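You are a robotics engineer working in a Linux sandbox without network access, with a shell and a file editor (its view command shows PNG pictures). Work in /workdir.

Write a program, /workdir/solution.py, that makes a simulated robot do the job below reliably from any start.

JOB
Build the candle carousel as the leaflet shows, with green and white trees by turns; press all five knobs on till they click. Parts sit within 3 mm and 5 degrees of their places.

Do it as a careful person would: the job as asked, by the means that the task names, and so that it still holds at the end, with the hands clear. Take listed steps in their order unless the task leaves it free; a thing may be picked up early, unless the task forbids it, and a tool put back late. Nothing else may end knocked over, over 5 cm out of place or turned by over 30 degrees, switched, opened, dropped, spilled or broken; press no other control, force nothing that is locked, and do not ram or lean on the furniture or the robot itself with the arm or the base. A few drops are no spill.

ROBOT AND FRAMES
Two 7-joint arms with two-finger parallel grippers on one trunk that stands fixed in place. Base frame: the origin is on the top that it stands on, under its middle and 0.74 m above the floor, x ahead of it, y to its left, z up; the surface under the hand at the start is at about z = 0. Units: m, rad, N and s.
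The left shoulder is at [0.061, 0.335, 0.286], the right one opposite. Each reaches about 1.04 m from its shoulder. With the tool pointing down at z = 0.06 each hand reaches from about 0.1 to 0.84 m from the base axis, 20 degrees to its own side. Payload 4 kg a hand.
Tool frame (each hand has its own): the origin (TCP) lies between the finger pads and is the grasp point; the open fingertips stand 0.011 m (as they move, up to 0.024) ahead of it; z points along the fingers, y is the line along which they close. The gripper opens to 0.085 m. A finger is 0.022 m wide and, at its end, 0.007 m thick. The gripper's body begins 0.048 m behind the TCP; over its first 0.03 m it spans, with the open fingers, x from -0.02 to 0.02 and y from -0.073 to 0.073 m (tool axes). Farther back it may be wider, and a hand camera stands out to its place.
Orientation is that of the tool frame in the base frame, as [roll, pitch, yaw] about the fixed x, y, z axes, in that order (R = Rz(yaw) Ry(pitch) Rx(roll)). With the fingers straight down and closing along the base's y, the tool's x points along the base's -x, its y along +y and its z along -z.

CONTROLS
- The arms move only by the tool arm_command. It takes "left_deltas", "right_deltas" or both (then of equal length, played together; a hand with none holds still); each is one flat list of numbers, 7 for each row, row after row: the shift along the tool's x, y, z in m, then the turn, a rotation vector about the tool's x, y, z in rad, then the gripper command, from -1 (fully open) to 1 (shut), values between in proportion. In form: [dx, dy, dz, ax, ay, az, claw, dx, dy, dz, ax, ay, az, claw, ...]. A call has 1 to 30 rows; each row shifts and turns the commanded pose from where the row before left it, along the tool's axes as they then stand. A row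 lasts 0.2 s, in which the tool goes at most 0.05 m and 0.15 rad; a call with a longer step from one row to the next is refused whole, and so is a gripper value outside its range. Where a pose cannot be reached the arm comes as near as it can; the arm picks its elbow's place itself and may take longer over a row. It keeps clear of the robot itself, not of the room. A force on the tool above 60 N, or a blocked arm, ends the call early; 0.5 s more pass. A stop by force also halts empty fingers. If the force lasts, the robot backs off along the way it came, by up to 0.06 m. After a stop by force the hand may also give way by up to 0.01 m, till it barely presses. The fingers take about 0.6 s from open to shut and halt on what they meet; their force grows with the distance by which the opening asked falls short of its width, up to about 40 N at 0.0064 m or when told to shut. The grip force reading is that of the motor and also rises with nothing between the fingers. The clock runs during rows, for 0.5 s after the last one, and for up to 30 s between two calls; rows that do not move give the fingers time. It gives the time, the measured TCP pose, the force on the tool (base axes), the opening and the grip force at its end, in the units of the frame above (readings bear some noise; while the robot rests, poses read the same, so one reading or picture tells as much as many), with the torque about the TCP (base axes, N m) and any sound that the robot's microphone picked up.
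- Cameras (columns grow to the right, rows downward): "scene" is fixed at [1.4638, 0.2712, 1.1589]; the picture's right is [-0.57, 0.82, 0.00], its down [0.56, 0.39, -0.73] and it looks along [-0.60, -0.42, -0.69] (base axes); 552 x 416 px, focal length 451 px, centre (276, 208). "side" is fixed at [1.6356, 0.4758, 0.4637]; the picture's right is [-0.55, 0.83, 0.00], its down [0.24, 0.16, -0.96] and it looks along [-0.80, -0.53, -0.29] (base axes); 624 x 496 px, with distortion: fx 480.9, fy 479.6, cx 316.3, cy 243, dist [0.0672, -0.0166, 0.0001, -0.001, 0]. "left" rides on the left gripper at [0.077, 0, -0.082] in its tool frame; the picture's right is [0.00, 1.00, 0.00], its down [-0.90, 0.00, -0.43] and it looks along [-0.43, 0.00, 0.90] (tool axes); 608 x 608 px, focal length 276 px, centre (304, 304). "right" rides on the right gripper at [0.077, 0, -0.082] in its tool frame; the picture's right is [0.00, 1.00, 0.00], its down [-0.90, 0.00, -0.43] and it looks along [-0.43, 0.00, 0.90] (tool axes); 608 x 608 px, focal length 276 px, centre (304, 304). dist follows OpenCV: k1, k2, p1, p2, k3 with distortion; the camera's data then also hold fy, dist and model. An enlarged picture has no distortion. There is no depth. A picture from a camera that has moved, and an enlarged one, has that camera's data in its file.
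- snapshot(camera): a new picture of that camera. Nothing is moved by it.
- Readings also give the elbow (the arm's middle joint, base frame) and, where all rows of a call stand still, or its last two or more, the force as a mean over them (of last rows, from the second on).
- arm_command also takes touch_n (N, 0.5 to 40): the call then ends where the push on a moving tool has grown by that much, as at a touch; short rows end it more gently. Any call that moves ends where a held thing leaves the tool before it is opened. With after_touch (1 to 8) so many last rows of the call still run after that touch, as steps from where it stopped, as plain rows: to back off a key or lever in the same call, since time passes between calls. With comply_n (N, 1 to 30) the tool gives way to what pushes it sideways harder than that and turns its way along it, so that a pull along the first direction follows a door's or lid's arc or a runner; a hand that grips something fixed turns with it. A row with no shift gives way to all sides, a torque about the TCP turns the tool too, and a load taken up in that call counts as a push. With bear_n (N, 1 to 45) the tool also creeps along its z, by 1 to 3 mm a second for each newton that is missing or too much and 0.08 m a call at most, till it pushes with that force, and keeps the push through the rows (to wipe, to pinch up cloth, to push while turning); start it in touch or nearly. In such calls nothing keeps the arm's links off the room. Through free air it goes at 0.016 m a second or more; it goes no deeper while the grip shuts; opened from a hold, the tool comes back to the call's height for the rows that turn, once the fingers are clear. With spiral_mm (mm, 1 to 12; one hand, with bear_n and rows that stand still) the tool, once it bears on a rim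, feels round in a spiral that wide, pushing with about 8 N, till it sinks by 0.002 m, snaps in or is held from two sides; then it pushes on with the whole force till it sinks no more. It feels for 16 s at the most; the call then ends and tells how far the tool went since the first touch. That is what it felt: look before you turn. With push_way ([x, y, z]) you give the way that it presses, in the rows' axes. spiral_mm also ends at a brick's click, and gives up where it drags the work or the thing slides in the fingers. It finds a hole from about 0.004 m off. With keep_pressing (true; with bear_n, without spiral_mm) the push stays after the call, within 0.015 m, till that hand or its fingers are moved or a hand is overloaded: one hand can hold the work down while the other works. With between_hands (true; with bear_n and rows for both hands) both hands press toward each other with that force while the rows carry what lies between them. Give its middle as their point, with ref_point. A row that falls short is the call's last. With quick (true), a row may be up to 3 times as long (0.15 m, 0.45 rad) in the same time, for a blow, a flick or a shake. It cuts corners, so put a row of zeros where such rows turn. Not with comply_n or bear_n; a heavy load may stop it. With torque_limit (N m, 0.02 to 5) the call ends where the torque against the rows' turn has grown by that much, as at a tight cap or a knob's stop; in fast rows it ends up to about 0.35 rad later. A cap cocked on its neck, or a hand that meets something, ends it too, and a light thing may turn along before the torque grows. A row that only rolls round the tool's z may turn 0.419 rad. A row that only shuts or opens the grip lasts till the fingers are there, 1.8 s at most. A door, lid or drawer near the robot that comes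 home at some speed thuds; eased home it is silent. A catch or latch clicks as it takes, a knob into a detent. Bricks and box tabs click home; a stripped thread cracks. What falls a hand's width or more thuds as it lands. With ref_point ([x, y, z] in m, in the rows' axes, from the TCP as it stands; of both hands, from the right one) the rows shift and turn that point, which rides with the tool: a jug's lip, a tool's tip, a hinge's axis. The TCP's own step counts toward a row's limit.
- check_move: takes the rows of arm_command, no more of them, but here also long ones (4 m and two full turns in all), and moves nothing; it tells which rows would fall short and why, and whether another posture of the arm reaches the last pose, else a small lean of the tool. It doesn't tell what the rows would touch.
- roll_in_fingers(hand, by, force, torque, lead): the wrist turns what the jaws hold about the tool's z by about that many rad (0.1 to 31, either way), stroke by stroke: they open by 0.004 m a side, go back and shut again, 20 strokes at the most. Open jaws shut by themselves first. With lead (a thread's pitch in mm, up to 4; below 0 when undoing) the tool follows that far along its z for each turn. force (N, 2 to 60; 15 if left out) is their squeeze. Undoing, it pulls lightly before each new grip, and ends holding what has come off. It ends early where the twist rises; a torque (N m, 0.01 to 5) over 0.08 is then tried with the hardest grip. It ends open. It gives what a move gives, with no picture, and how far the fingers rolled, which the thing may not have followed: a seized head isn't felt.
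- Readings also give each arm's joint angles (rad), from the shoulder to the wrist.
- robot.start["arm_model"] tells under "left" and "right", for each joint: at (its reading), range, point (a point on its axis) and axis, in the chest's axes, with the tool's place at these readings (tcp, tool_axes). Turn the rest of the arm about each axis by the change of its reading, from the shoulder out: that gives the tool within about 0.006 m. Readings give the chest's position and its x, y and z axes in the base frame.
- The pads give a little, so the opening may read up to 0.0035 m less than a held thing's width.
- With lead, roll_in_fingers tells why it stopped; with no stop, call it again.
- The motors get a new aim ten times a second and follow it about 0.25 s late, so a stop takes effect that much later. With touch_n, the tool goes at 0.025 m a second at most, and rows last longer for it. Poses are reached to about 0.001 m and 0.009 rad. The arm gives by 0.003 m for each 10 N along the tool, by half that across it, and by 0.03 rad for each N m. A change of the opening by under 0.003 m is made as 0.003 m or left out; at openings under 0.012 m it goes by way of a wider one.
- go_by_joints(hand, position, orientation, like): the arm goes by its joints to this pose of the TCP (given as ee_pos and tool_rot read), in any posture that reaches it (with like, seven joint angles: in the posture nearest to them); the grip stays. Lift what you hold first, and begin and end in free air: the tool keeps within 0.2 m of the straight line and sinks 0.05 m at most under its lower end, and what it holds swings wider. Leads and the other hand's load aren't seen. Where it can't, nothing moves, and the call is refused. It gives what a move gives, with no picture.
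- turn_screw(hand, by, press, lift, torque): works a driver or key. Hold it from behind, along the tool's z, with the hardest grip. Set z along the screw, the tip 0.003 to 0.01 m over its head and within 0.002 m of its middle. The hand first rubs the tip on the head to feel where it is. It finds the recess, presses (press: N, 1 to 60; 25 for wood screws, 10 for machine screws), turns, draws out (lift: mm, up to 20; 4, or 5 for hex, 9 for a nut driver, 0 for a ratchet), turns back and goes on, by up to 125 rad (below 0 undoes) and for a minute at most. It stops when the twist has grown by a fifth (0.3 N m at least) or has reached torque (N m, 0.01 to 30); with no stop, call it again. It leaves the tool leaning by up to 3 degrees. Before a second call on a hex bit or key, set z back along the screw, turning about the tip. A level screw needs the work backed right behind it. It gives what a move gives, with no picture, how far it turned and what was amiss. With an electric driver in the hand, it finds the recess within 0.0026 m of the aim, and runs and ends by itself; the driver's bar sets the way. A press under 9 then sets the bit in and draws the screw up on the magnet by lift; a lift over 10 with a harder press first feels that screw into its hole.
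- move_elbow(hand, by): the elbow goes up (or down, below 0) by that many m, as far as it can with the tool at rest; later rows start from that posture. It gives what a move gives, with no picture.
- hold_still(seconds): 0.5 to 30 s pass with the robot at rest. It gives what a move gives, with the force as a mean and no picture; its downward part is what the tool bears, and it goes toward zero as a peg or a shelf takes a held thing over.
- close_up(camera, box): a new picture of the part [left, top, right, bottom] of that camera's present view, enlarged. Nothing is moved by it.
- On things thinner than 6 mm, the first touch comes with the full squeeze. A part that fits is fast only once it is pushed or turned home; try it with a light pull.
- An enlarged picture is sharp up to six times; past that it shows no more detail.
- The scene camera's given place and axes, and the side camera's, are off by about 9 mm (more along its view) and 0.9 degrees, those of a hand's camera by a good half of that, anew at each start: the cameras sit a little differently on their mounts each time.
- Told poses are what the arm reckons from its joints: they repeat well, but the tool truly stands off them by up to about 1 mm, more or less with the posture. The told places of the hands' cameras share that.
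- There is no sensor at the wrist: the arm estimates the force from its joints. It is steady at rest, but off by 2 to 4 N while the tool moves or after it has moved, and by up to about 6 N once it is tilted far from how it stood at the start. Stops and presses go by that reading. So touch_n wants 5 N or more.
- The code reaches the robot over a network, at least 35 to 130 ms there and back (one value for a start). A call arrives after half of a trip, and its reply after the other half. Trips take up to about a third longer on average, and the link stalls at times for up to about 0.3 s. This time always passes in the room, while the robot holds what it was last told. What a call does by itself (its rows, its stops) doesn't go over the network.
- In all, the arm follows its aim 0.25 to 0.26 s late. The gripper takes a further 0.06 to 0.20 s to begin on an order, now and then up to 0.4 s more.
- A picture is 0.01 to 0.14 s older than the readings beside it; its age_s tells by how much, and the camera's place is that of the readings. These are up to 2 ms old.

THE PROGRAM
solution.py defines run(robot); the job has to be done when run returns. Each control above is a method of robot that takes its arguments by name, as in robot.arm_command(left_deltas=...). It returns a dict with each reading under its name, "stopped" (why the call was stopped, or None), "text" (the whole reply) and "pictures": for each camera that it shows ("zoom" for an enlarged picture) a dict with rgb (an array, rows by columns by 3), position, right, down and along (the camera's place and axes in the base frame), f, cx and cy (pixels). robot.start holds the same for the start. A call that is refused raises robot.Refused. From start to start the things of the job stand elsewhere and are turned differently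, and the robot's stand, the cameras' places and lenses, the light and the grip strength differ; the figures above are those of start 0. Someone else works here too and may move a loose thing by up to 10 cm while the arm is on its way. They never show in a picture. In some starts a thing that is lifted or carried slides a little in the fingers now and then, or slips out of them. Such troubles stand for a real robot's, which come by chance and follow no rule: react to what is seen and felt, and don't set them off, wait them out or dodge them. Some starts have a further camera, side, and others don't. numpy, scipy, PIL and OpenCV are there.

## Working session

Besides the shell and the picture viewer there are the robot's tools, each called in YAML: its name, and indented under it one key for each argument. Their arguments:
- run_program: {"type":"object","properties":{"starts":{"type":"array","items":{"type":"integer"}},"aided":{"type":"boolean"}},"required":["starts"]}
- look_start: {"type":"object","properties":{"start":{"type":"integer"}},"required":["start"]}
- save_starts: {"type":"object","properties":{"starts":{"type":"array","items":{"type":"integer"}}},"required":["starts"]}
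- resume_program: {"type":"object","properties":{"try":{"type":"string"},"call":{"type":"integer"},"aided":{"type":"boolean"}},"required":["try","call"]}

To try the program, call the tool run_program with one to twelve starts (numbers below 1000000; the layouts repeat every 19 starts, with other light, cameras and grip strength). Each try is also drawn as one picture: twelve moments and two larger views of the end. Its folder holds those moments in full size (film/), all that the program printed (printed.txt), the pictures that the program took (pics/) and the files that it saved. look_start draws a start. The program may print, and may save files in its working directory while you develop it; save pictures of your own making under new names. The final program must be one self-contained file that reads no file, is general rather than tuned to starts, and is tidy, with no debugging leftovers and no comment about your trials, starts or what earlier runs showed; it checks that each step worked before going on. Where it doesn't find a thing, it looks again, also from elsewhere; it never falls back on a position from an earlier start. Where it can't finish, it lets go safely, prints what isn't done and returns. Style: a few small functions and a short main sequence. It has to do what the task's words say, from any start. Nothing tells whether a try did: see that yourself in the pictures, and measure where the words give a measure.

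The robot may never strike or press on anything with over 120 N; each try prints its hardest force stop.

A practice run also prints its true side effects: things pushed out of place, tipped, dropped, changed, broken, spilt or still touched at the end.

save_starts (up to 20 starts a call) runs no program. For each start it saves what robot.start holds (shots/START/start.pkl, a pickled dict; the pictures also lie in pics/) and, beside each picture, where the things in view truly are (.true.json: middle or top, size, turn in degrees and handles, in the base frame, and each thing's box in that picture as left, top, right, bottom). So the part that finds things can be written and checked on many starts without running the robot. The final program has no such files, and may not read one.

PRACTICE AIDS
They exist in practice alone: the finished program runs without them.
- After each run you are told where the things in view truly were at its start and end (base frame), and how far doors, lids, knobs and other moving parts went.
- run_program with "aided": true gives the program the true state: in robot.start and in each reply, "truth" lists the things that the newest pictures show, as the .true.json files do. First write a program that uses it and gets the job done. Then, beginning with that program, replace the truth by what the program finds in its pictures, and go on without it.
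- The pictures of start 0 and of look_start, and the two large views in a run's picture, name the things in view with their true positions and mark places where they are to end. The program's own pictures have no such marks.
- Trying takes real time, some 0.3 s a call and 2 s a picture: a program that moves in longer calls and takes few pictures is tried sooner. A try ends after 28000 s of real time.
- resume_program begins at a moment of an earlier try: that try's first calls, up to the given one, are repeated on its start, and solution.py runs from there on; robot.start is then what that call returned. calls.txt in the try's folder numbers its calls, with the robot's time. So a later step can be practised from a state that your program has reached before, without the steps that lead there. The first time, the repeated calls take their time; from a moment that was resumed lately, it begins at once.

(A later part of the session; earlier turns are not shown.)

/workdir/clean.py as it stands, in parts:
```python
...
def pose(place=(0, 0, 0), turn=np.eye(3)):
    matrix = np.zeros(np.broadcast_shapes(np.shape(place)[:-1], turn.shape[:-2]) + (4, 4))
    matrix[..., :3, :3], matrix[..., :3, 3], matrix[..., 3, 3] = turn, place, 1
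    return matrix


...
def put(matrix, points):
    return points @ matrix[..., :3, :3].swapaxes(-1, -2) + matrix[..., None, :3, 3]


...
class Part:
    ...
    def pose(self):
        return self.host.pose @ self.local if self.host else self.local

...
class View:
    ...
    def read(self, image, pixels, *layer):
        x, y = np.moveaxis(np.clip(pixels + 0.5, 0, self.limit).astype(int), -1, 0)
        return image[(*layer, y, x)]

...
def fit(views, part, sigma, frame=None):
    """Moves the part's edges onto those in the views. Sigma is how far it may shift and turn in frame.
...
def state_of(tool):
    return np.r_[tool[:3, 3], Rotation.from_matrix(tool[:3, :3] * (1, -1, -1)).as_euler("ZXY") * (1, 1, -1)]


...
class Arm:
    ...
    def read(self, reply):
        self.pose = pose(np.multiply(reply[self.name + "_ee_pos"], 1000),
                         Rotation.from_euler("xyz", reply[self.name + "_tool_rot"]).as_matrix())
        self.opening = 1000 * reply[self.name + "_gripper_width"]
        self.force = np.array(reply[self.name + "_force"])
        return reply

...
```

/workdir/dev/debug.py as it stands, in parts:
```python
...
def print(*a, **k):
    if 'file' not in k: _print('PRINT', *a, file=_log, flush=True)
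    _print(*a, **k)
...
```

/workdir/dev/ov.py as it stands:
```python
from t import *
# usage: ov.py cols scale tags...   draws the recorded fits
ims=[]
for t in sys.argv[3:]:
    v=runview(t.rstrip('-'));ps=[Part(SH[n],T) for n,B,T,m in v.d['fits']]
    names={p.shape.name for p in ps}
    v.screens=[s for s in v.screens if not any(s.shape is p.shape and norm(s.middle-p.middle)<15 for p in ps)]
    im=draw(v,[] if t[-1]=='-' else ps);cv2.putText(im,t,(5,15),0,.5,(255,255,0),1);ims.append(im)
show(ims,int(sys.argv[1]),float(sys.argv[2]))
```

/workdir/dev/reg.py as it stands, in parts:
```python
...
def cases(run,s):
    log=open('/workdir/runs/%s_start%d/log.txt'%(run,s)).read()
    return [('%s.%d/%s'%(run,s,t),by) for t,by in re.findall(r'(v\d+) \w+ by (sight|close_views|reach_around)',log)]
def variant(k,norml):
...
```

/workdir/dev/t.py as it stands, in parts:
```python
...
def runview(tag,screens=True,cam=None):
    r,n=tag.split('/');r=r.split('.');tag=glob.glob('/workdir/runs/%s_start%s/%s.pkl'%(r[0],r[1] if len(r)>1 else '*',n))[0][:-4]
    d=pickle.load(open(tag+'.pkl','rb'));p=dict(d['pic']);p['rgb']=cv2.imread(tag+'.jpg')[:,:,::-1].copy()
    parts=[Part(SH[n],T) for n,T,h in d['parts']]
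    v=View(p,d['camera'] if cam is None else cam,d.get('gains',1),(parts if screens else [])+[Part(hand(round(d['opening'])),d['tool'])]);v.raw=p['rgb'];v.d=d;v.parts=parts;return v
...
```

```bash
cd /workdir; cat > ev <<'E'
#!/bin/bash
# ev RUN START : events
grep -E "PRINT|^real|Trace|Error|FORCED|POSE|heard" /workdir/runs/$1_start$2/log.txt | sed -E "s/.*\{'heard': (.*)\}.*/heard \1/; s/ moved \[[^]]*\]//; s/ tint [0-9.]*//; s/ yaw [-0-9.]*//g; s/\.0\b//g; s/, / /g; s/  */ /g" | grep -v slipped | awk '/POSE/{k=$0; sub(/v[0-9]+/,"",k); if(k==p) next; p=k} {print}' | cut -c1-${3:-150}
E
chmod +x ev; for s in 10 5; do echo "== $s"; ./ev 021 $s; done
```

```text
== 10
FORCED DROP white tree [570.3 -115.5 64.4] tilt 0.4 dir 65 call 150
 POSE 6s v032 white tree m 0.07 [491.2 -364 19.8] tilt 99.2 dir -22 TRUE err [-41.5 -18.9 -17.5] tilt 0
 POSE 6s v036 white tree m 0.39 [657.9 -88.8 11.2] tilt 80.5 dir 144 TRUE err [-1.3 0.4 0.6] tilt 83
PRINT the white tree does not go into its place
 POSE 6s v053 white tree m 0.10 [480.6 -368.3 19.8] tilt 124.4 dir -153 TRUE err [-95.8 -23.3 -28.2] tilt 0
 POSE 7s v057 white tree m 0.41 [658.8 -87.8 11.7] tilt 81.5 dir 145 TRUE err [-0.7 1.3 0.6] tilt 83
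PRINT the white tree is held the wrong way
 POSE 6s v066 white tree m 0.08 [480.1 -364.6 26.9] tilt 127.3 dir -139 TRUE err [-92.8 -23.4 -22.2] tilt 0
 POSE 5s v070 white tree m 0.40 [658.1 -88.4 11] tilt 80.8 dir 145 TRUE err [-1.2 0.7 0.3] tilt 82
PRINT the white tree does not go into its place
 POSE 5s v082 white tree m 0.10 [480.7 -369.5 21] tilt 122.5 dir -151 TRUE err [-95.9 -25.3 -26.2] tilt 0
 POSE 5s v086 white tree m 0.44 [658.4 -87.3 11.1] tilt 80.6 dir 145 TRUE err [-1 0.9 0.4] tilt 82
PRINT the white tree is held the wrong way
PRINT stopped as a step went amiss 4 times
PRINT not done: 1 x roof
PRINT not done: 1 x fan
PRINT not done: 1 x top knob
PRINT not done: 4 x candle
PRINT not done: 1 x green tree
PRINT not done: 1 x white tree
PRINT not done: 4 x pillar
PRINT not done: 4 x knob
real 1341.6926791667938
== 5
FORCED DROP turntable [597.9 36.1 45.5] tilt 0.1 dir 8 call 111
 POSE 4s v025 top knob m 0.51 [694.4 324.9 17.2] tilt 112.4 dir 112 
 POSE 21s v030 turntable m 0.50 [598.2 36.8 26.7] tilt 4.2 dir 21 TRUE err [0.6 -0.1 0.5] tilt 4
FORCED DROP white tree [609 -107.8 46.3] tilt 0.2 dir -158 call 265
heard 'thud'
 POSE 5s v049 top knob m 0.52 [694.2 324.9 17.2] tilt 111.8 dir 112 
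 POSE 6s v053 white tree m 0.12 [513.2 -424.2 26.6] tilt 127.4 dir -155 TRUE err [-90.9 -20.9 -22.5] tilt 0
 POSE 8s v057 white tree m 0.18 [533.7 -202.2 -19.9] tilt 13.1 dir -122 TRUE err [68.6 -62.4 -3.1] tilt 103
 POSE 6s v060 white tree m 0.00 [621.2 -68.5 88] tilt 121.7 dir -138 TRUE err [-47.6 -64.5 21.1] tilt 0
 POSE 6s v064 white tree m 0.43 [444.8 -163.1 13.8] tilt 103.2 dir 47 TRUE err [0.5 0.7 -1.2] tilt 103
FORCED DROP green tree [584.7 -348.5 48.2] tilt 0.1 dir 150 call 399
 POSE 4s v075 top knob m 0.49 [694.4 325 17.6] tilt 111.7 dir 112 
 POSE 5s v079 green tree m 0.51 [585 -348.3 6] tilt 0 dir 135 TRUE err [-0 0.7 -0.5] tilt 0
FORCED DROP pillar [524.6 -327.2 28.5] tilt 0.1 dir -46 call 525
 POSE 4s v096 top knob m 0.55 [694.4 324.7 17.4] tilt 112.4 dir 112 
 POSE 6s v100 pillar m 0.38 [518.1 -407.6 6.2] tilt 0.2 dir -19 TRUE err [0.3 0.3 -1.3] tilt 0
 POSE 6s v104 pillar m 0.49 [484.6 -242.4 7.3] tilt 89.8 dir -133 TRUE err [0.6 0.1 -0.5] tilt 90
PRINT the pillar and its place are not both to be seen
 POSE 4s v116 top knob m 0.55 [694.4 324.8 17.4] tilt 111.5 dir 112 
PRINT the pillar and its place are not both to be seen
 POSE 5s v127 top knob m 0.55 [694.3 324.8 17] tilt 111.4 dir 112 
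 POSE 6s v133 pillar m 0.55 [566 -220.8 13.2] tilt 89.4 dir -0 TRUE err [0.5 0.8 0.8] tilt 90
PRINT the candle is not where it was
 POSE 5s v144 top knob m 0.56 [694.3 324.9 17.3] tilt 111.4 dir 112 
 POSE 4s v148 candle m 0.62 [658.1 -245.4 5.9] tilt 0 dir 174 TRUE err [0.1 0.7 -0.6] tilt 0
FORCED DROP candle [721 -79.1 40.8] tilt 0.3 dir 137 call 885
 POSE 4s v156 top knob m 0.52 [694.4 324.9 17.4] tilt 111.9 dir 112 
 POSE 3s v161 candle m 0.61 [723.9 -83 -0.8] tilt 3.2 dir 4 TRUE err [0.4 0.1 -1.3] tilt 0
heard 'snap'
FORCED DROP knob [630.7 -310 21.5] tilt 0.4 dir 53 call 1096
 POSE 5s v189 top knob m 0.51 [694.3 324.8 16.9] tilt 111.4 dir 112 
 POSE 4s v193 knob m 0.62 [631 -309.6 5.7] tilt 0.5 dir 5 
heard 'snap'
heard 'snap'
heard 'snap'
 POSE 4s v212 top knob m 0.50 [614.3 330.6 17.8] tilt 111.6 dir -3 
PRINT no top knob lies so that it can be put in place
heard 'snap'
real 3985.3152368068695
```

```bash
cd /workdir; for s in 16 12; do echo "== $s"; ./ev 021 $s | head -48; done
```

```text
== 16
FORCED DROP white tree [547.3 -48.9 90.4] tilt 0.3 dir -134 call 189
heard 'thud'
 POSE 6s v037 white tree m 0.42 [548.2 -47.7 6] tilt 0 dir -120 TRUE err [0.2 -0.7 -0.5] tilt 0
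FORCED DROP candle [661.3 -137.5 37] tilt 0.5 dir 8 call 403
 POSE 3s v070 candle m 0.59 [661.7 -137.7 5.5] tilt 0.1 dir 42 TRUE err [0.7 -0.7 -1] tilt 0
 POSE 3s v077 candle m 0.62 [657 -183.5 5.7] tilt 0.1 dir 8 TRUE err [0 -0.5 -0.8] tilt 0
FORCED DROP candle [579.8 -9.6 38.8] tilt 0.3 dir 53 call 513
 POSE 4s v087 candle m 0.57 [575.6 -12 8.5] tilt 30.5 dir 90 TRUE err [0.6 -0.6 -0.2] tilt 30
FORCED DROP knob [609.6 -15.4 63.6] tilt 0.2 dir -49 call 623
 POSE 4s v104 knob m 0.61 [618.3 39.5 8.9] tilt 90.1 dir -105 
heard 'snap'
PRINT the pillar's tip is not to be seen
 POSE 4s v117 knob m 0.59 [618.2 39.4 8.8] tilt 90 dir -105 
FORCED DROP knob [605.6 103 152.5] tilt 0.3 dir -169 call 791
 POSE 4s v128 knob m 0.57 [593.2 105.4 118.3] tilt 1.4 dir 26 
heard 'snap'
heard 'snap'
PRINT no knob lies so that it can be put in place
 POSE 4s v145 knob m 0.55 [618.4 39.4 8.6] tilt 90.1 dir -105 
PRINT no knob lies so that it can be put in place
 POSE 5s v154 knob m 0.54 [618.4 39.5 8.8] tilt 90.1 dir -105 
PRINT no knob lies so that it can be put in place
 POSE 5s v163 knob m 0.63 [618.2 39.7 8.5] tilt 90 dir -105 
PRINT no knob lies so that it can be put in place
PRINT stopped as a step went amiss 4 times
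PRINT not done: 1 x fan
PRINT not done: 1 x top knob
PRINT not done: 1 x knob
real 2716.3633828163147
== 12
FORCED DROP turntable [492.7 102 40.2] tilt 0.2 dir 149 call 110
 POSE 19s v027 turntable m 0.31 [484.1 109.5 16.6] tilt 19.4 dir 128 TRUE err [5.1 -5.2 -0.8] tilt 23
FORCED DROP green tree [502.2 -341.3 28.3] tilt 0.2 dir -36 call 262
heard 'thud'
 POSE 7s v050 green tree m 0.50 [502 -190.9 20.4] tilt 100.7 dir 83 TRUE err [0 2 0.5] tilt 101
 POSE 7s v054 green tree m 0.44 [519.4 -202.9 6.4] tilt 0.2 dir -80 TRUE err [-0.6 1 -0.1] tilt 0
FORCED DROP pillar [511.1 -98.5 34.7] tilt 0 dir 103 call 407
heard 'thud'
 POSE 6s v070 pillar m 0.51 [492.8 -214.9 11.7] tilt 83.9 dir 94 TRUE err [-0.5 1.1 -0.4] tilt 84
FORCED DROP candle [617.7 -109 23.7] tilt 0.1 dir -10 call 540
 POSE 3s v092 candle m 0.50 [617.9 -108.4 14.6] tilt 0 dir -27 TRUE err [-0.1 1.6 0.1] tilt 0
FORCED DROP candle [581 -251.6 39.4] tilt 0.5 dir -63 call 639
 POSE 3s v107 candle m 0.61 [581.3 -251.6 6] tilt 0 dir -162 TRUE err [-0.7 1.4 -0.5] tilt 0
 POSE 4s v110 knob m 0.51 [563.6 -221.7 6] tilt 0 dir -60 
PRINT the roof and its place are not both to be seen
heard 'snap'
FORCED DROP knob [510.5 -48.1 138] tilt 0.1 dir -154 call 859
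heard 'thud'
 POSE 4s v141 knob m 0.00 [510.3 -48.8 137.9] tilt 0.1 dir -154 
 POSE 6s v145 knob m 0.02 [526.5 -33.4 112.9] tilt 64.5 dir -87 
 POSE 4s v151 knob m 0.00 [458.6 19.9 128.4] tilt 89.6 dir 60 
 POSE 4s v158 knob m 0.72 [566.6 70.7 118.8] tilt 3.4 dir 70 
 POSE 4s v163 knob m 0.62 [564.5 72.2 119.4] tilt 14.3 dir -21 
 POSE 4s v168 knob m 0.04 [572.3 -30.3 119.5] tilt 84.1 dir 89 
heard 'snap'
heard 'snap'
PRINT no knob is to be seen
 POSE 4s v188 knob m 0.02 [534.1 -46 123.8] tilt 125.9 dir 129 
 POSE 4s v194 knob m 0.00 [456.4 36.9 128.5] tilt 90.1 dir -60 
 POSE 4s v201 knob m 0.67 [566 70.5 118.8] tilt 0.5 dir -142 
 POSE 4s v206 knob m 0.64 [565.6 70.9 119.1] tilt 3 dir -45 
 POSE 5s v211 knob m 0.04 [571.3 -30.5 119.1] tilt 83.4 dir 89 
PRINT no knob is to be seen
 POSE 4s v223 knob m 0.02 [527.6 -44.4 107.5] tilt 28.2 dir 76 
 POSE 4s v229 knob m 0.00 [457 20 128.4] tilt 89.7 dir 60 
 POSE 4s v236 knob m 0.72 [565.8 70.3 119.3] tilt 0.5 dir -141 
 POSE 4s v241 knob m 0.62 [565.5 70.7 119.6] tilt 10.8 dir -37 
 POSE 4s v246 knob m 0.04 [575.2 -28.5 113] tilt 59.5 dir 115 
PRINT no knob is to be seen
 POSE 4s v258 knob m 0.00 [517.7 89.4 128.5] tilt 89.8 dir -133 
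 POSE 4s v264 knob m 0.00 [586 26.7 128.5] tilt 89.6 dir 105 
 POSE 4s v271 knob m 0.64 [563.8 71.3 119.4] tilt 13.3 dir -21 
 POSE 4s v276 knob m 0.65 [564 71.1 119.3] tilt 9.6 dir -16 
 POSE 4s v281 knob m 0.04 [573.4 -30.2 118.1] tilt 81.8 dir 102 
PRINT no knob is to be seen
PRINT stopped as a step went amiss 4 times
PRINT not done: 1 x fan
PRINT not done: 1 x top knob
```

```bash
cd /workdir; ./lg 021 10 "v038" 400 | grep -v -E "by fly|search|^ *turn|refit v[0-9]* base" | sed -n '1,200p' | awk '/CHOOSE/{c++} c>=1' | awk '/CHOOSE/{n++} {print}' | grep -n "" | sed -n '1,12p' >/dev/null; awk '/POSE .*v036/{f=1} f' runs/021_start10/log.txt | awk '/PRINT/{print; exit} {print}' | grep -v -E "by fly|^ *turn|refit v[0-9]* base" | tail -26 | sed 's/moved \[0.0, 0.0, 0.0\]//; s/ q \[[^]]*\]//; s/-0\.0\b/0/g; s/\.0\b//g; s/, / /g; s/  */ /g' | cut -c1-200; grep -B7 "wrong way" runs/021_start10/log.txt | head -8 | sed 's/ q \[[^]]*\]//' | cut -c1-200
```

```text
 r t613 1 [644.7 -78.1 32.9] [146 4.9 -6.9] err [0 0 0.1] F [0 -3.1 -2.6] w 23.7 by grip
 r t614 2 [645.3 -78.5 54.6] [146 4.8 -6.8] err [0.6 -0.4 0.1] F [1.2 -0.4 -1.3] w 23.7 by <genexpr>
 r t618 13 [546.2 -47.8 75.9] [119 0.4 74.8] err [-0.4 1 0.2] F [1 -2.7 -2.2] w 23.7 by <genexpr>
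 r t619 4 [546.6 -49.5 75] [119.7 0 75.4] err [0 -0.7 -0.7] F [1.8 -3.2 -0.6] w 23.7 by <genexpr>
v045 right by sight zoom 2.4 real 639 MB 411
 held v045 white tree m 0.45 tint 0.91 [537 -33.4 55.5] tilt 0.3 dir -1 yaw -29.8 moved [-0.4 0 0.2] TRUE err [2.2 -3.4 2] tilt 1 yaw 133
 refit v045 turntable m 0.30 tint 1.00 [538.9 1.1 19] tilt 0.1 dir -101 yaw 175.1 moved [0.6 0.9 0] TRUE err [0.9 1 0] tilt 0 yaw 180
 r t622 3 [543.2 -48.7 59.4] [114.5 -0.4 75.2] err [-0.8 0 -0.1] F [1.5 -1 -1.5] w 23.7 by <genexpr>
 r t623 2 [544.4 -49 56.3] [114.5 -0.4 75.1] err [0.4 -0.3 -0.2] F [2.1 -2.4 0.1] w 23.7 by <genexpr>
 r t624 11 {'touch_n': 6} [544.7 -49.1 54.7] [114.7 -0.5 75.3] err [0.7 -0.4 10.4] F [1.3 -2.9 1.1] w 23.7 stopped in row 5 (right hand): touch; cmd now lies on the row's line as far along as the tool
 r t626 5 [543.7 -47.8 75.2] [114.7 -0.5 75.3] err [-0.3 0.9 -0.3] F [1 -1.5 -1.7] w 23.7 by <genexpr>
v046 right by sight zoom 2.4 real 650 MB 411
 held v046 white tree m 0.50 tint 0.94 [535.5 -30.9 55.4] tilt 0.3 dir 53 yaw -34.6 moved [-0.2 0 -0.2] TRUE err [2.6 -2.8 1.9] tilt 1 yaw 128
 refit v046 turntable m 0.26 tint 1.00 [539.5 1.5 19] tilt 0.1 dir -99 yaw 176.5 moved [0.7 0.1 0] TRUE err [1.5 0.4 0] tilt 0 yaw 179
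 r t628 3 [546.6 -48.7 60.4] [115.4 -0.4 75.7] err [0.6 -0.3 0.7] F [3.4 -1.6 -0.5] w 23.7 by <genexpr>
 r t629 2 [545.2 -48.9 56] [115.8 -1 75.4] err [-0.8 -0.5 -0.7] F [2.1 -2.1 -1.8] w 23.7 by <genexpr>
 r t631 11 {'touch_n': 6} [545.9 -48.3 54.7] [115.8 -1 75.4] err [-0.1 0.1 10.2] F [1.9 -2 1.7] w 23.7 stopped in row 5 (right hand): touch; cmd now lies on the row's line as far along as the tool got
 r t633 5 [545.8 -48.1 75.3] [115.8 -0.5 75.3] err [-0.2 0.3 -0.4] F [0.4 -2.3 -2.5] w 23.7 by <genexpr>
v047 right by sight zoom 2.5 real 662 MB 411
 held v047 white tree m 0.53 tint 0.91 [537.2 -31.3 55.4] tilt 0.4 dir 66 yaw -33.3 moved [-0.1 0 -0.1] TRUE err [2.3 -3.1 1.9] tilt 1 yaw 130
 refit v047 turntable m 0.28 tint 1.00 [539.5 1.4 19] tilt 0.1 dir -96 yaw 177.5 moved [-0.1 0 0] TRUE err [1.5 0.3 0] tilt 0 yaw 179
 r t635 3 [546.9 -48.2 60.3] [116.8 -0.9 75.8] err [0 0.2 0.5] F [1.1 -3.4 0.7] w 23.7 by <genexpr>
 r t636 2 [547.4 -49.2 56.4] [116.2 -0.9 75.8] err [0.5 -0.8 -0.4] F [-0.4 -0.4 -0.8] w 23.7 by <genexpr>
 r t638 11 {'touch_n': 6} [547 -48.7 54.5] [116.3 -1 75.4] err [0.1 -0.3 9.9] F [0.1 -3.7 0.9] w 23.7 stopped in row 5 (right hand): touch; cmd now lies on the row's line as far along as the tool got 
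 r t640 5 [546.3 -48.3 75.5] [116.8 -0.9 75.4] err [-0.6 0.1 -0.3] F [0.1 -0.7 0] w 23.7 by <genexpr>
PRINT the white tree does not go into its place
  r t827 28  [645.9, -77.3, 61.4] [145.8, 4.3, -6.5] err [0.1, -0.4, -1.1] F [2.0, -3.7, -2.6] w 33.6   by <genexpr>
  r t828 4  [645.7, -77.1, 49.2] [145.7, 4.2, -6.5] err [-0.1, -0.2, 0.7] F [-0.6, -0.4, -1.6] w 33.6   by <genexpr>
v060 right by reach_around zoom 2.7 real 867 MB 411
    locate v060 white tree m 0.49 tint 1.00 [657.8, -88.5, 11.9] tilt 82.0 dir 145 yaw 43.5 moved [-0.9, -0.6, 0.2] TRUE err [-1.7, 0.6, 0.6] tilt 83 yaw -147.0
  r t830 3  [644.5, -77.0, 41.0] [145.2, 4.9, -7.0] err [-0.2, 0.5, 0.5] F [-0.1, -1.4, -1.1] w 33.6   by <genexpr>
  r t831 5 {'touch_n': 6} [645.2, -77.8, 32.7] [145.7, 4.2, -7.0] err [0.5, -0.3, -0.1] F [1.0, -3.7, -2.8] w 33.6   by <genexpr>
  r t832 1  [645.1, -77.8, 32.6] [145.7, 4.2, -7.0] err [-0.1, 0.0, -0.1] F [1.1, -3.6, -2.7] w 23.7   by grip
PRINT the white tree is held the wrong way
```

```bash
cd /workdir; grep -B14 "not both" runs/021_start5/log.txt | grep -v -E "by fly" | sed 's/moved \[0.0, 0.0, 0.0\]//; s/ q \[[^]]*\]//; s/-0\.0\b/0/g; s/\.0\b//g; s/, / /g; s/  */ /g' | cut -c1-200;  grep -B5 "not both" runs/021_start12/log.txt | sed 's/moved \[0.0, 0.0, 0.0\]//; s/ q \[[^]]*\]//; s/-0\.0\b/0/g; s/\.0\b//g; s/, / /g; s/  */ /g' | cut -c1-200; grep -B24 "tip is not" runs/021_start16/log.txt | grep -v "by fly" | cut -c1-150
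```

```text
 r t1391 23 [437.3 -293.4 50.8] [-133.1 0.1 0] err [-0.1 -0.7 -0.2] F [0 0 0] w 25.6 by <genexpr>
 r t1392 4 [437.3 -292.3 44.3] [-133.5 0 0.6] err [-0.1 0.4 -0.2] F [0.2 0.1 0.7] w 25.6 by <genexpr>
v110 right by reach_around zoom 2 real 1555 MB 414
 locate v110 pillar m 0.39 tint 1.00 [484 -242.8 7.1] tilt 89.5 dir -133 yaw -133.3 moved [-0.6 -0.3 -0.3] TRUE err [0 -0.2 -0.5] tilt 90 yaw 137
 r t1394 3 [436.7 -292.9 36.8] [-133.2 0 0.5] err [-0.1 0 0.2] F [0.1 -0.3 1.3] w 25.6 by <genexpr>
 r t1395 5 {'touch_n': 6} [436.9 -292.8 29.5] [-133.2 0 0.5] err [0.1 0.1 -0.1] F [1.2 -0.3 1.2] w 25.6 by <genexpr>
 r t1396 1 [436.9 -292.8 29.5] [-133.2 0 0.5] err [0 0 0] F [1.2 -0.3 1.2] w 14.7 by grip
 r t1398 2 [436.5 -292.8 52.7] [-133.2 0 0.5] err [-0.4 0 0] F [0.6 -0.2 -0.8] w 14.7 by <genexpr>
 r t1405 30 [646.9 -224.5 90.4] [9.5 0.2 24] err [1.3 -0.9 2] F [0.7 -2.1 0.1] w 14.7 by <genexpr>
 r t1409 17 [665.4 -85 120.5] [90.4 0 90.2] err [-0.5 1 -0.9] F [0.2 -2.3 -0.2] w 14.7 by <genexpr>
 r t1410 4 [664.7 -85.2 118.8] [90.3 0 90] err [0.2 -0.2 0.1] F [-0.8 -2.2 -1] w 14.7 by <genexpr>
v111 right by sight zoom 2.4 real 1582 MB 414
 held v111 pillar m 0.31 tint 1.00 [664.5 -63.6 50.8] tilt 0.3 dir 46 yaw 90.3 moved [-0.1 -0.2 0.9] TRUE err [0.7 -0.4 1.3] tilt 0 yaw 64
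 refit v111 base m 0.00 tint 0.00 [619.5 -18.8 0] tilt 0.1 dir -128 yaw 0.5 TRUE err [0.4 0.2 0] tilt 0 yaw -89
PRINT the pillar and its place are not both to be seen
--
 r t1568 2 [437.9 -291.5 92.9] [-133.6 -0.1 0.5] err [-0.3 0.1 0.4] F [0 -1.4 -0.1] w 24.8 by <genexpr>
 r t1570 6 [436.9 -291.1 47.8] [-133.5 0 0] err [-0.3 0.1 0] F [1.2 -1.8 -0.4] w 24.8 by <genexpr>
v121 right by reach_around zoom 2 real 1795 MB 414
 locate v121 pillar m 0.39 tint 1.00 [484.1 -241.5 7.2] tilt 89.6 dir -133 yaw -133.6 moved [-0.3 -0.3 -0.1] TRUE err [0.1 0.1 -0.5] tilt 90 yaw 137
 r t1572 3 [436.8 -291.7 40.2] [-133 -0.1 0.5] err [-0.2 0 0.4] F [1.3 -1.7 0.3] w 24.8 by <genexpr>
 r t1573 6 {'touch_n': 6} [437.2 -291.3 29.8] [-133 -0.1 0.5] err [0.2 0.4 0.2] F [0.7 -0.5 0.9] w 24.8 by <genexpr>
 r t1574 1 [437.5 -291.3 29.7] [-133 0 0.2] err [0.3 0 -0.1] F [0.3 -0.9 -0.5] w 14.7 by grip
 r t1576 2 [436.7 -291.5 53] [-133 0 0.2] err [-0.8 -0.2 0.2] F [1.1 -0.3 -0.1] w 14.7 by <genexpr>
 r t1582 30 [646.1 -223.7 88] [9.5 0.1 23.6] err [0.5 -0.7 -0.1] F [1.3 -1.2 -0.7] w 14.7 by <genexpr>
 r t1586 17 [664.4 -85.3 118.2] [90.1 -0.1 89.9] err [-0.5 0.4 -0.3] F [-0.3 -2 -0.7] w 14.7 by <genexpr>
 r t1588 4 [664 -84.7 117.9] [90.8 -0.1 89.8] err [0 0.2 -0.3] F [-0.2 -1.6 -0.7] w 14.7 by <genexpr>
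v122 right by sight zoom 2.4 real 1878 MB 414
 held v122 pillar m 0.30 tint 1.00 [663.6 -62.7 49.7] tilt 0.2 dir 24 yaw 90.9 moved [-0.2 -0.1 0.2] TRUE err [-0.2 0.4 2.2] tilt 0 yaw 72
 refit v122 base m 0.11 tint 0.00 [618.9 -18.5 0] tilt 0.1 dir -127 yaw 0.5 moved [0 0 0] TRUE err [-0.1 0.5 0] tilt 0 yaw -89
PRINT the pillar and its place are not both to be seen
 l t1592 26 [523.5 23.9 223] [-86.8 -0.3 -5] err [0.6 0.4 -0.8] F [0.4 0.1 -1] w 25.6 by <genexpr>
 l t1593 4 [522.5 23.1 224.6] [-86.8 -0.3 -5] err [-0.4 -0.4 0.8] F [0.6 -0.4 -1.4] w 25.6 by <genexpr>
v120 left by sight zoom 1.9 real 1890 MB 422
 held v120 roof m 0.22 tint 0.93 [522.2 24.9 191.8] tilt 0.4 dir -46 yaw 2.6 moved [0 -0.5 -0.1] TRUE err [-0.8 -1.1 -0.2] tilt 0 yaw -4
 refit v120 base m 0.49 tint 0.00 [522.9 25 0] tilt 0.1 dir -93 yaw 2.5 moved [0.1 -1 0] TRUE err [-0.1 0 0] tilt 0 yaw 93
PRINT the roof and its place are not both to be seen
  r t1438 1  [606.1, 84.2, 177.0] [41.0, -0.2, 10.9] err [0.1, -0.1, -0.0] F [0.3, 0.5, -0.7] w 28.3 q [0.8, 0.9, 0.4, 1.0, -0.3, 1.2, 0.2]   by <gene
  r t1439 2  [611.1, 84.7, 181.1] [37.7, -0.0, 0.1] err [-0.2, 0.3, 0.3] F [0.5, 0.9, -1.1] w 28.3 q [0.7, 1.1, 0.3, 0.4, -0.3, 1.6, 0.1]   by <genexp
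  r t1440 4  [611.1, 84.7, 180.9] [37.7, -0.1, 0.0] err [-0.2, 0.3, 0.1] F [0.4, 0.7, -1.3] w 28.3 q [0.7, 1.1, 0.3, 0.4, -0.3, 1.6, 0.1]   by <genexp
  r t1441 1  [611.1, 84.7, 180.9] [37.7, -0.1, 0.0] err [0.0, 0.0, 0.0] F [0.3, 0.7, -1.3] w 0.0 q [0.7, 1.1, 0.3, 0.4, -0.3, 1.6, 0.1]   by grip
  r t1444 12 {'touch_n': 18} [612.6, 85.8, 165.0] [37.3, 0.0, 0.5] err [1.3, 1.4, 24.0] F [0.5, 1.1, 1.3] w 0.0 q [0.7, 1.1, 0.3, 0.5, -0.3, 1.6, 0.1]
  r t1445 4  [610.4, 83.0, 180.1] [37.8, 0.1, -0.5] err [-0.9, -1.4, -0.7] F [0.9, 2.2, -0.2] w 0.0 q [0.7, 1.1, 0.3, 0.4, -0.3, 1.6, 0.1]   by <genex
  r t1446 1  [610.4, 83.1, 180.9] [37.8, 0.0, -0.6] err [0.0, 0.1, 0.1] F [0.6, 2.0, -0.6] w 0.0 q [0.7, 1.1, 0.3, 0.4, -0.3, 1.6, 0.1]   by <genexpr>
  r t1447 1  [610.7, 84.4, 180.6] [37.3, 0.0, -0.1] err [-0.6, -0.0, -0.2] F [0.5, 1.9, -0.5] w 0.0 q [0.7, 1.1, 0.3, 0.4, -0.3, 1.6, 0.1]   by <genex
  r t1448 4  [611.5, 84.8, 180.7] [37.3, 0.0, -0.1] err [0.2, 0.4, -0.1] F [0.3, 1.3, -0.8] w 0.0 q [0.7, 1.1, 0.3, 0.4, -0.3, 1.6, 0.1]   by <genexpr
  r t1452 15 {'touch_n': 28} [616.0, 87.5, 164.0] [37.8, 0.1, 2.0] err [4.7, 3.1, 33.0] F [0.1, 0.8, 0.5] w 0.0 q [0.7, 1.1, 0.3, 0.5, -0.3, 1.5, 0.1]
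  r t1453 4  [611.3, 84.6, 179.6] [37.3, 0.2, 0.1] err [0.0, 0.2, -1.2] F [-1.1, -0.1, -0.5] w 0.0 q [0.7, 1.1, 0.3, 0.4, -0.3, 1.6, 0.1]   by <genexp
v109 right by confirm zoom 2.8 real 1608 MB 434
    refit v109 base m 0.64 tint 0.00 [566.6, 134.4, -0.0] tilt 0.1 dir -148 yaw 85.9 moved [0.3, 0.2, -0.0] TRUE err [0.6, 0.4, -0.0] tilt 0 yaw 86.0
    refit v109 roof m 0.31 tint 1.00 [567.9, 134.4, 113.5] tilt 0.1 dir -148 yaw -93.6 moved [0.4, 0.2, 0.0] TRUE err [2.9, 0.4, 0.5] tilt 0 yaw -4.0
    refit v109 knob m 0.56 tint 1.00 [608.3, 87.3, 119.5] tilt 0.1 dir -148 yaw -18.6 moved [-1.6, -0.3, 0.0] 
DONE knob call 714 
  r t1454 1  [611.2, 84.3, 186.6] [37.3, 0.2, 0.0] err [-0.1, -0.3, -0.6] F [0.0, 0.2, -1.1] w 0.0 q [0.7, 1.1, 0.3, 0.4, -0.3, 1.6, 0.1]   by <genexp
  r t1458 17  [603.1, 169.1, 278.6] [42.9, -0.2, 16.9] err [-0.5, 0.7, -0.2] F [0.6, -1.0, 0.8] w 0.0 q [0.8, 0.9, 0.3, 0.5, -0.2, 1.4, 0.1]   by <gen
  r t1460 4  [603.8, 168.0, 279.6] [42.9, -0.2, 17.4] err [0.2, -0.4, 0.8] F [0.7, -0.1, 0.0] w 0.0 q [0.8, 0.9, 0.3, 0.6, -0.2, 1.4, 0.1]   by <genex
  r t1461 1  [603.8, 168.0, 279.4] [42.9, -0.2, 17.4] err [0.0, 0.0, -0.2] F [0.8, -0.1, -0.1] w 85.3 q [0.8, 0.9, 0.3, 0.6, -0.2, 1.4, 0.1]   by grip
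v110 right by look_from zoom 3.0 real 1618 MB 434
    refit v110 base m 0.65 tint 0.00 [566.7, 134.2, -0.0] tilt 0.1 dir -148 yaw 85.6 moved [0.1, -0.1, -0.0] TRUE err [0.7, 0.2, -0.0] tilt 0 yaw 86.0
    refit v110 roof m 0.54 tint 0.50 [566.3, 134.0, 113.5] tilt 0.1 dir -149 yaw -93.5 moved [-1.7, -0.3, -0.0] TRUE err [1.3, -0.0, 0.5] tilt 0 yaw -
    refit v110 pillar's tip m 0.01 [613.5, 175.7, 119.5] tilt 0.1 dir -149 yaw -93.5 moved [0.0, 0.0, 0.0] 
PRINT the pillar's tip is not to be seen
```

```bash
cd /workdir/dev; python3 ov.py 3 0.75 021.10/v044 021.10/v045 021.5/v122 021.12/v120 021.16/v110 021.12/v140-; grep -E "v04[34] " ../runs/021_start10/log.txt | cut -c1-200; grep -A3 "FORCED DROP knob" ../runs/021_start12/log.txt | cut -c1-200; grep -E "v1(3[3-9]|4[0-9]|5[0-9]|6[0-9]) .*(by|search)" ../runs/021_start12/log.txt | grep search | cut -c1-110
```

```text
v043 left by swing zoom 1.7 real 606 MB 411
    refit v043 base m 0.55 tint 0.00 [538.4, 0.4, -0.0] tilt 0.0 dir -14 yaw -0.7 moved [-0.4, -0.1, -0.0] TRUE err [-0.5, 0.4, -0.0] tilt 0 yaw 89.0
    turn v043 -1.1 [538.2, 0.1, 19.0] tilt 0.1 dir -117 yaw 178.5 TRUE err [0.1, 0.0, 0.0] tilt 0 yaw 180.0
    refit v043 turntable m 0.53 tint 1.00 [537.8, 0.3, 19.0] tilt 0.1 dir -106 yaw 179.6 moved [-0.4, 0.3, 0.0] TRUE err [-0.3, 0.3, 0.0] tilt 0 yaw 180.0
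v044 right by reach_around zoom 2.7 real 626 MB 411
    locate v044 white tree m 0.50 tint 1.00 [657.8, -89.1, 11.9] tilt 82.2 dir 145 yaw 44.1 moved [-0.1, -0.3, 0.7] TRUE err [-1.7, -0.1, 0.6] tilt 83 yaw -146.0
FORCED DROP knob [510.5, -48.1, 138.0] tilt 0.1 dir -154 yaw 1.9 call 859
  r t1814 1  [510.3, -48.3, 164.2] [1.8, 0.0, -0.1] err [0.1, -0.2, 0.0] F [1.3, -1.4, -1.8] w 24.3 q [0.6, 0.6, 0.1, 1.4, -0.1, 1.1, -0.5]  {'heard': 'thud'} by grip
  r t1815 2  [510.2, -48.3, 164.1] [1.8, 0.0, -0.1] err [-0.1, 0.0, -0.1] F [1.1, -1.5, -1.8] w 24.3 q [0.6, 0.6, 0.1, 1.4, -0.1, 1.1, -0.5]   by _sd2
  SLIP at [510.3, -48.3, 164.1] [1.8, 0.0, -0.1] None
```

View /workdir/pics/m.png

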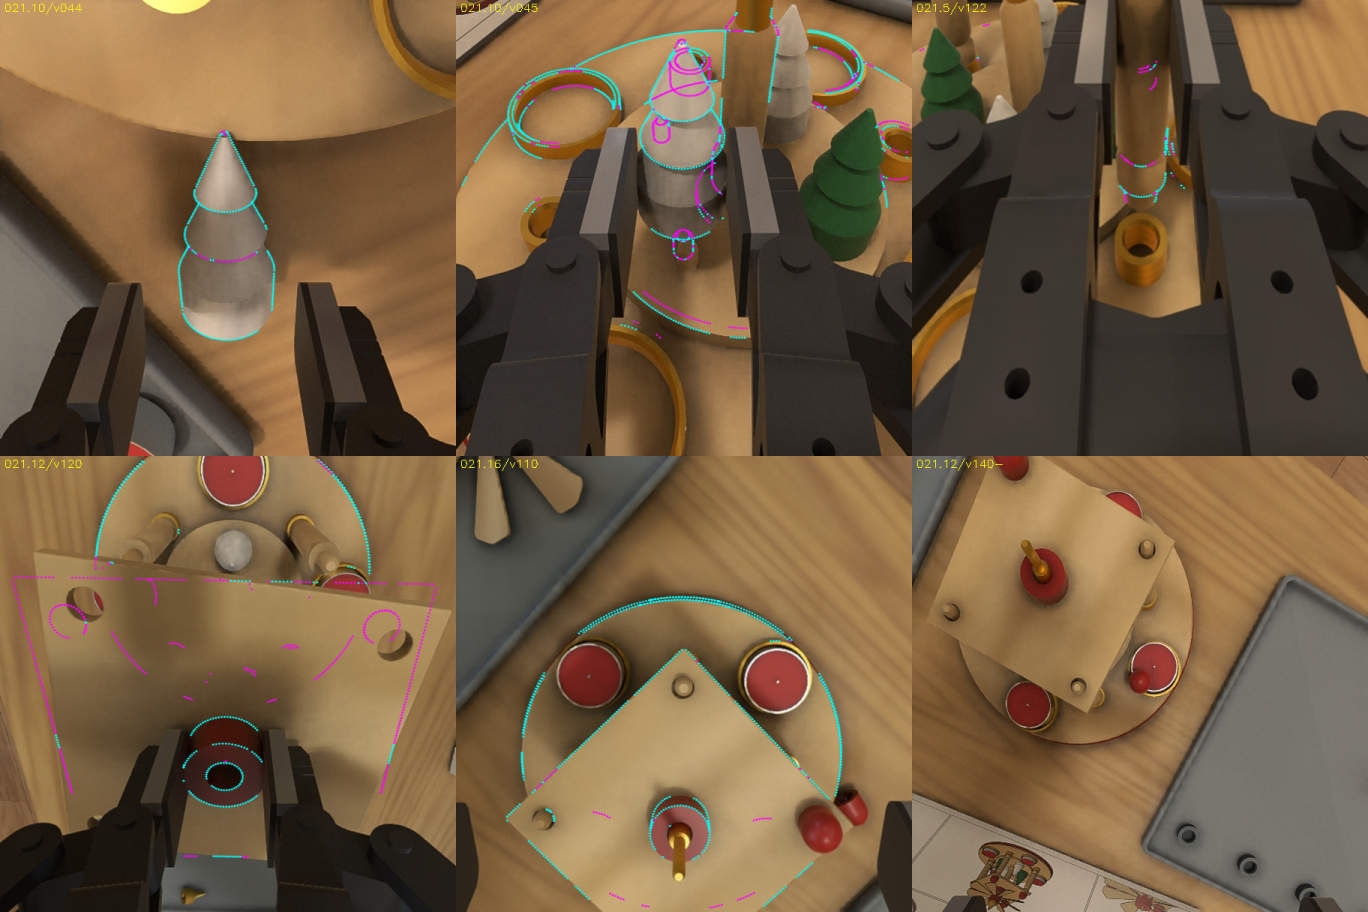

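```bash
cd /workdir; grep -E "locate v119|v119 " runs/021_start12/log.txt | cut -c1-170; cd dev; cat > s9.py <<'E'
from t import *
import re,collections
by=collections.defaultdict(list)
for run,ss in (('020',(1,2,4,7)),('021',(10,5,12,16))):
  for s in ss:
    log=open('/workdir/runs/%s_start%d/log.txt'%(run,s)).read()
    for t in re.findall(r'(v\d+) \w+ by sight',log):
        v=runview('%s.%d/%s'%(run,s,t));n,B,T,m=v.d['fits'][0];tool=v.d['tool']
        part=min((p for p in v.parts if p.shape.name==n),key=lambda p:norm(p.pose-B));part.pose=T
        m2=fit([v],part,(4,.3,4,.01,.05,.02),pose(part.middle,tool[:3,:3]))[0]
        d=tool[:3,:3].T@(part.middle-put(T,part.shape.middle)[0]);tl=np.degrees(state_of(tool)[5])
        tr=[np.array(x['centre'])*1e3 for x in v.d['truth'] if n.split()[-1] in x['name']]
        e=tool[:3,:3].T@min((x-put(T,part.shape.middle)[0] for x in tr),key=norm) if tr else None
        by[n].append(d[2])
        if tl>50 or abs(d[2])>2: print(run,s,t,n,'tilt %.0f m %.2f %.2f'%(tl,m,m2),'size says',d,'truth says',e)
for n in by: print(n,len(by[n]),'%.2f +- %.2f'%(np.median(by[n]),np.std(by[n])))
E
python3 s9.py
```

```text
v119 left by reach_around zoom 1.5 real 1866 MB 422
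    locate v119 roof m 0.67 tint 1.00 [455.1, 376.1, 5.9] tilt 0.0 dir 81 yaw 89.9 moved [-0.1, 0.2, -0.2] TRUE err [1.1, -0.9, -0.1] tilt 0 yaw 90.0
020 1 v094 top knob tilt 90 m 0.49 0.61 size says [-0.9   0.1   1.12] truth says None
020 4 v085 top knob tilt 90 m 0.60 0.68 size says [-0.71 -0.06  0.95] truth says None
020 7 v038 pillar tilt 0 m 0.31 0.37 size says [ 1.03 -0.21 -2.09] truth says [ 1.45 -0.34 -0.88]
021 10 v045 white tree tilt 75 m 0.45 0.52 size says [-0.66 -0.08  0.97] truth says [-0.9  -0.21  4.38]
021 10 v046 white tree tilt 75 m 0.50 0.52 size says [-0.41 -0.02  0.67] truth says [-0.91 -1.18  3.94]
021 10 v047 white tree tilt 75 m 0.53 0.54 size says [-0.32 -0.02  0.51] truth says [-0.87 -0.68  4.16]
021 10 v074 white tree tilt 75 m 0.49 0.52 size says [-0.22 -0.06  0.33] truth says [-1.36 -0.87  3.89]
021 10 v075 white tree tilt 75 m 0.53 0.54 size says [-0.22 -0.02  0.35] truth says [-0.96 -0.24  4.06]
021 10 v076 white tree tilt 75 m 0.54 0.55 size says [-0.18 -0.01  0.32] truth says [-0.93 -1.04  3.49]
021 5 v068 white tree tilt 75 m 0.43 0.50 size says [ 0.27 -0.04 -0.67] truth says [-1.74 -0.5  -1.35]
021 5 v111 pillar tilt 90 m 0.31 0.32 size says [ 0.38 -0.02  0.08] truth says [-1.27 -0.7   0.36]
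021 5 v122 pillar tilt 90 m 0.30 0.30 size says [-0.02 -0.03  0.19] truth says [-2.23  0.21 -0.4 ]
021 5 v137 pillar tilt 75 m 0.29 0.31 size says [-0.65  0.09  0.6 ] truth says [-1.91 -0.43  0.13]
021 5 v221 top knob tilt 90 m 0.55 0.61 size says [-1.2  -0.03  1.47] truth says None
021 12 v083 pillar tilt 80 m 0.27 0.35 size says [-0.29 -0.19  0.64] truth says [-2.65 -0.08 -0.32]
turntable 8 -0.16 +- 0.35
green tree 15 -0.21 +- 0.31
white tree 21 -0.48 +- 0.55
pillar 30 -0.62 +- 0.68
candle 28 0.06 +- 0.20
roof 8 0.05 +- 0.07
knob 26 0.33 +- 0.19
fan 5 -0.03 +- 0.02
top knob 4 1.04 +- 0.44
```

```bash
cd /workdir; ls; ls src dev runs | head -120; wc -l src/*; cat mk.sh; cat rs.sh
```

```text
__pycache__
clean.py
dev
ev
lg
mk.sh
mont.py
pics
rs.sh
runs
shots
solution.py
src
src_bak_019
start0
dev:
acc.npy
cal0.npy
cal0.pkl
col.py
debug.py
e1.py
e2.py
e3.py
e4.py
e5.py
e6.py
e7.py
extra.py
lib0.py
m1.py
m2.py
m3.py
m4.py
m5.py
ov.py
q1.py
q2.py
q3.py
q4.py
q5.py
q6.py
reg.py
s1.py
s2.py
s3.py
s4.py
s5.py
s6.py
s7.py
s8.py
s9.py
sol.py
sub.py
t.py
t1.py
t2.py
t3.py
t4.py
t5.py
t6.py
t7.py
tray.py
vis0.py
x1.py
x2.py
x3.py

runs:
002_start0
003_start0
004_start1
004_start2
004_start4
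004_start9
005_start0
006_start0
007_start2
008_start0
009_start0
010_start9
011_start9
012_start10
012_start13
012_start9
013_start0
013_start9
014_start0
014_start13
014_start9
015_start13
016_start13
017_start13
018_start13
019_start1
019_start2
019_start3
019_start4
019_start5
019_start6
019_start7
019_start8
020_start1
020_start2
020_start4
020_start7
021_start10
021_start12
021_start16
021_start5

src:
a_geom.py
b_parts.py
c_vision.py
d_plan.py
e_arm.py
f_bench.py
g_work.py
  191 src/a_geom.py
  105 src/b_parts.py
  260 src/c_vision.py
  133 src/d_plan.py
  101 src/e_arm.py
  212 src/f_bench.py
  295 src/g_work.py
 1297 total
#!/bin/bash
cd /workdir; cat src/[a-z]_*.py > clean.py; if [ "$1" = final ]; then cp clean.py solution.py; else cat clean.py dev/debug.py $1 > solution.py; fi; python3 -m py_compile solution.py; wc -l clean.py
#!/bin/bash
# rs.sh RUNDIR CALL [extra]
cd /workdir; (echo -n "_STATE = "; cat runs/$1/state_$2.txt; echo; echo "_calls[0] = $2"; [ -n "$3" ] && cat $3) > dev/extra.py; ./mk.sh dev/extra.py
```

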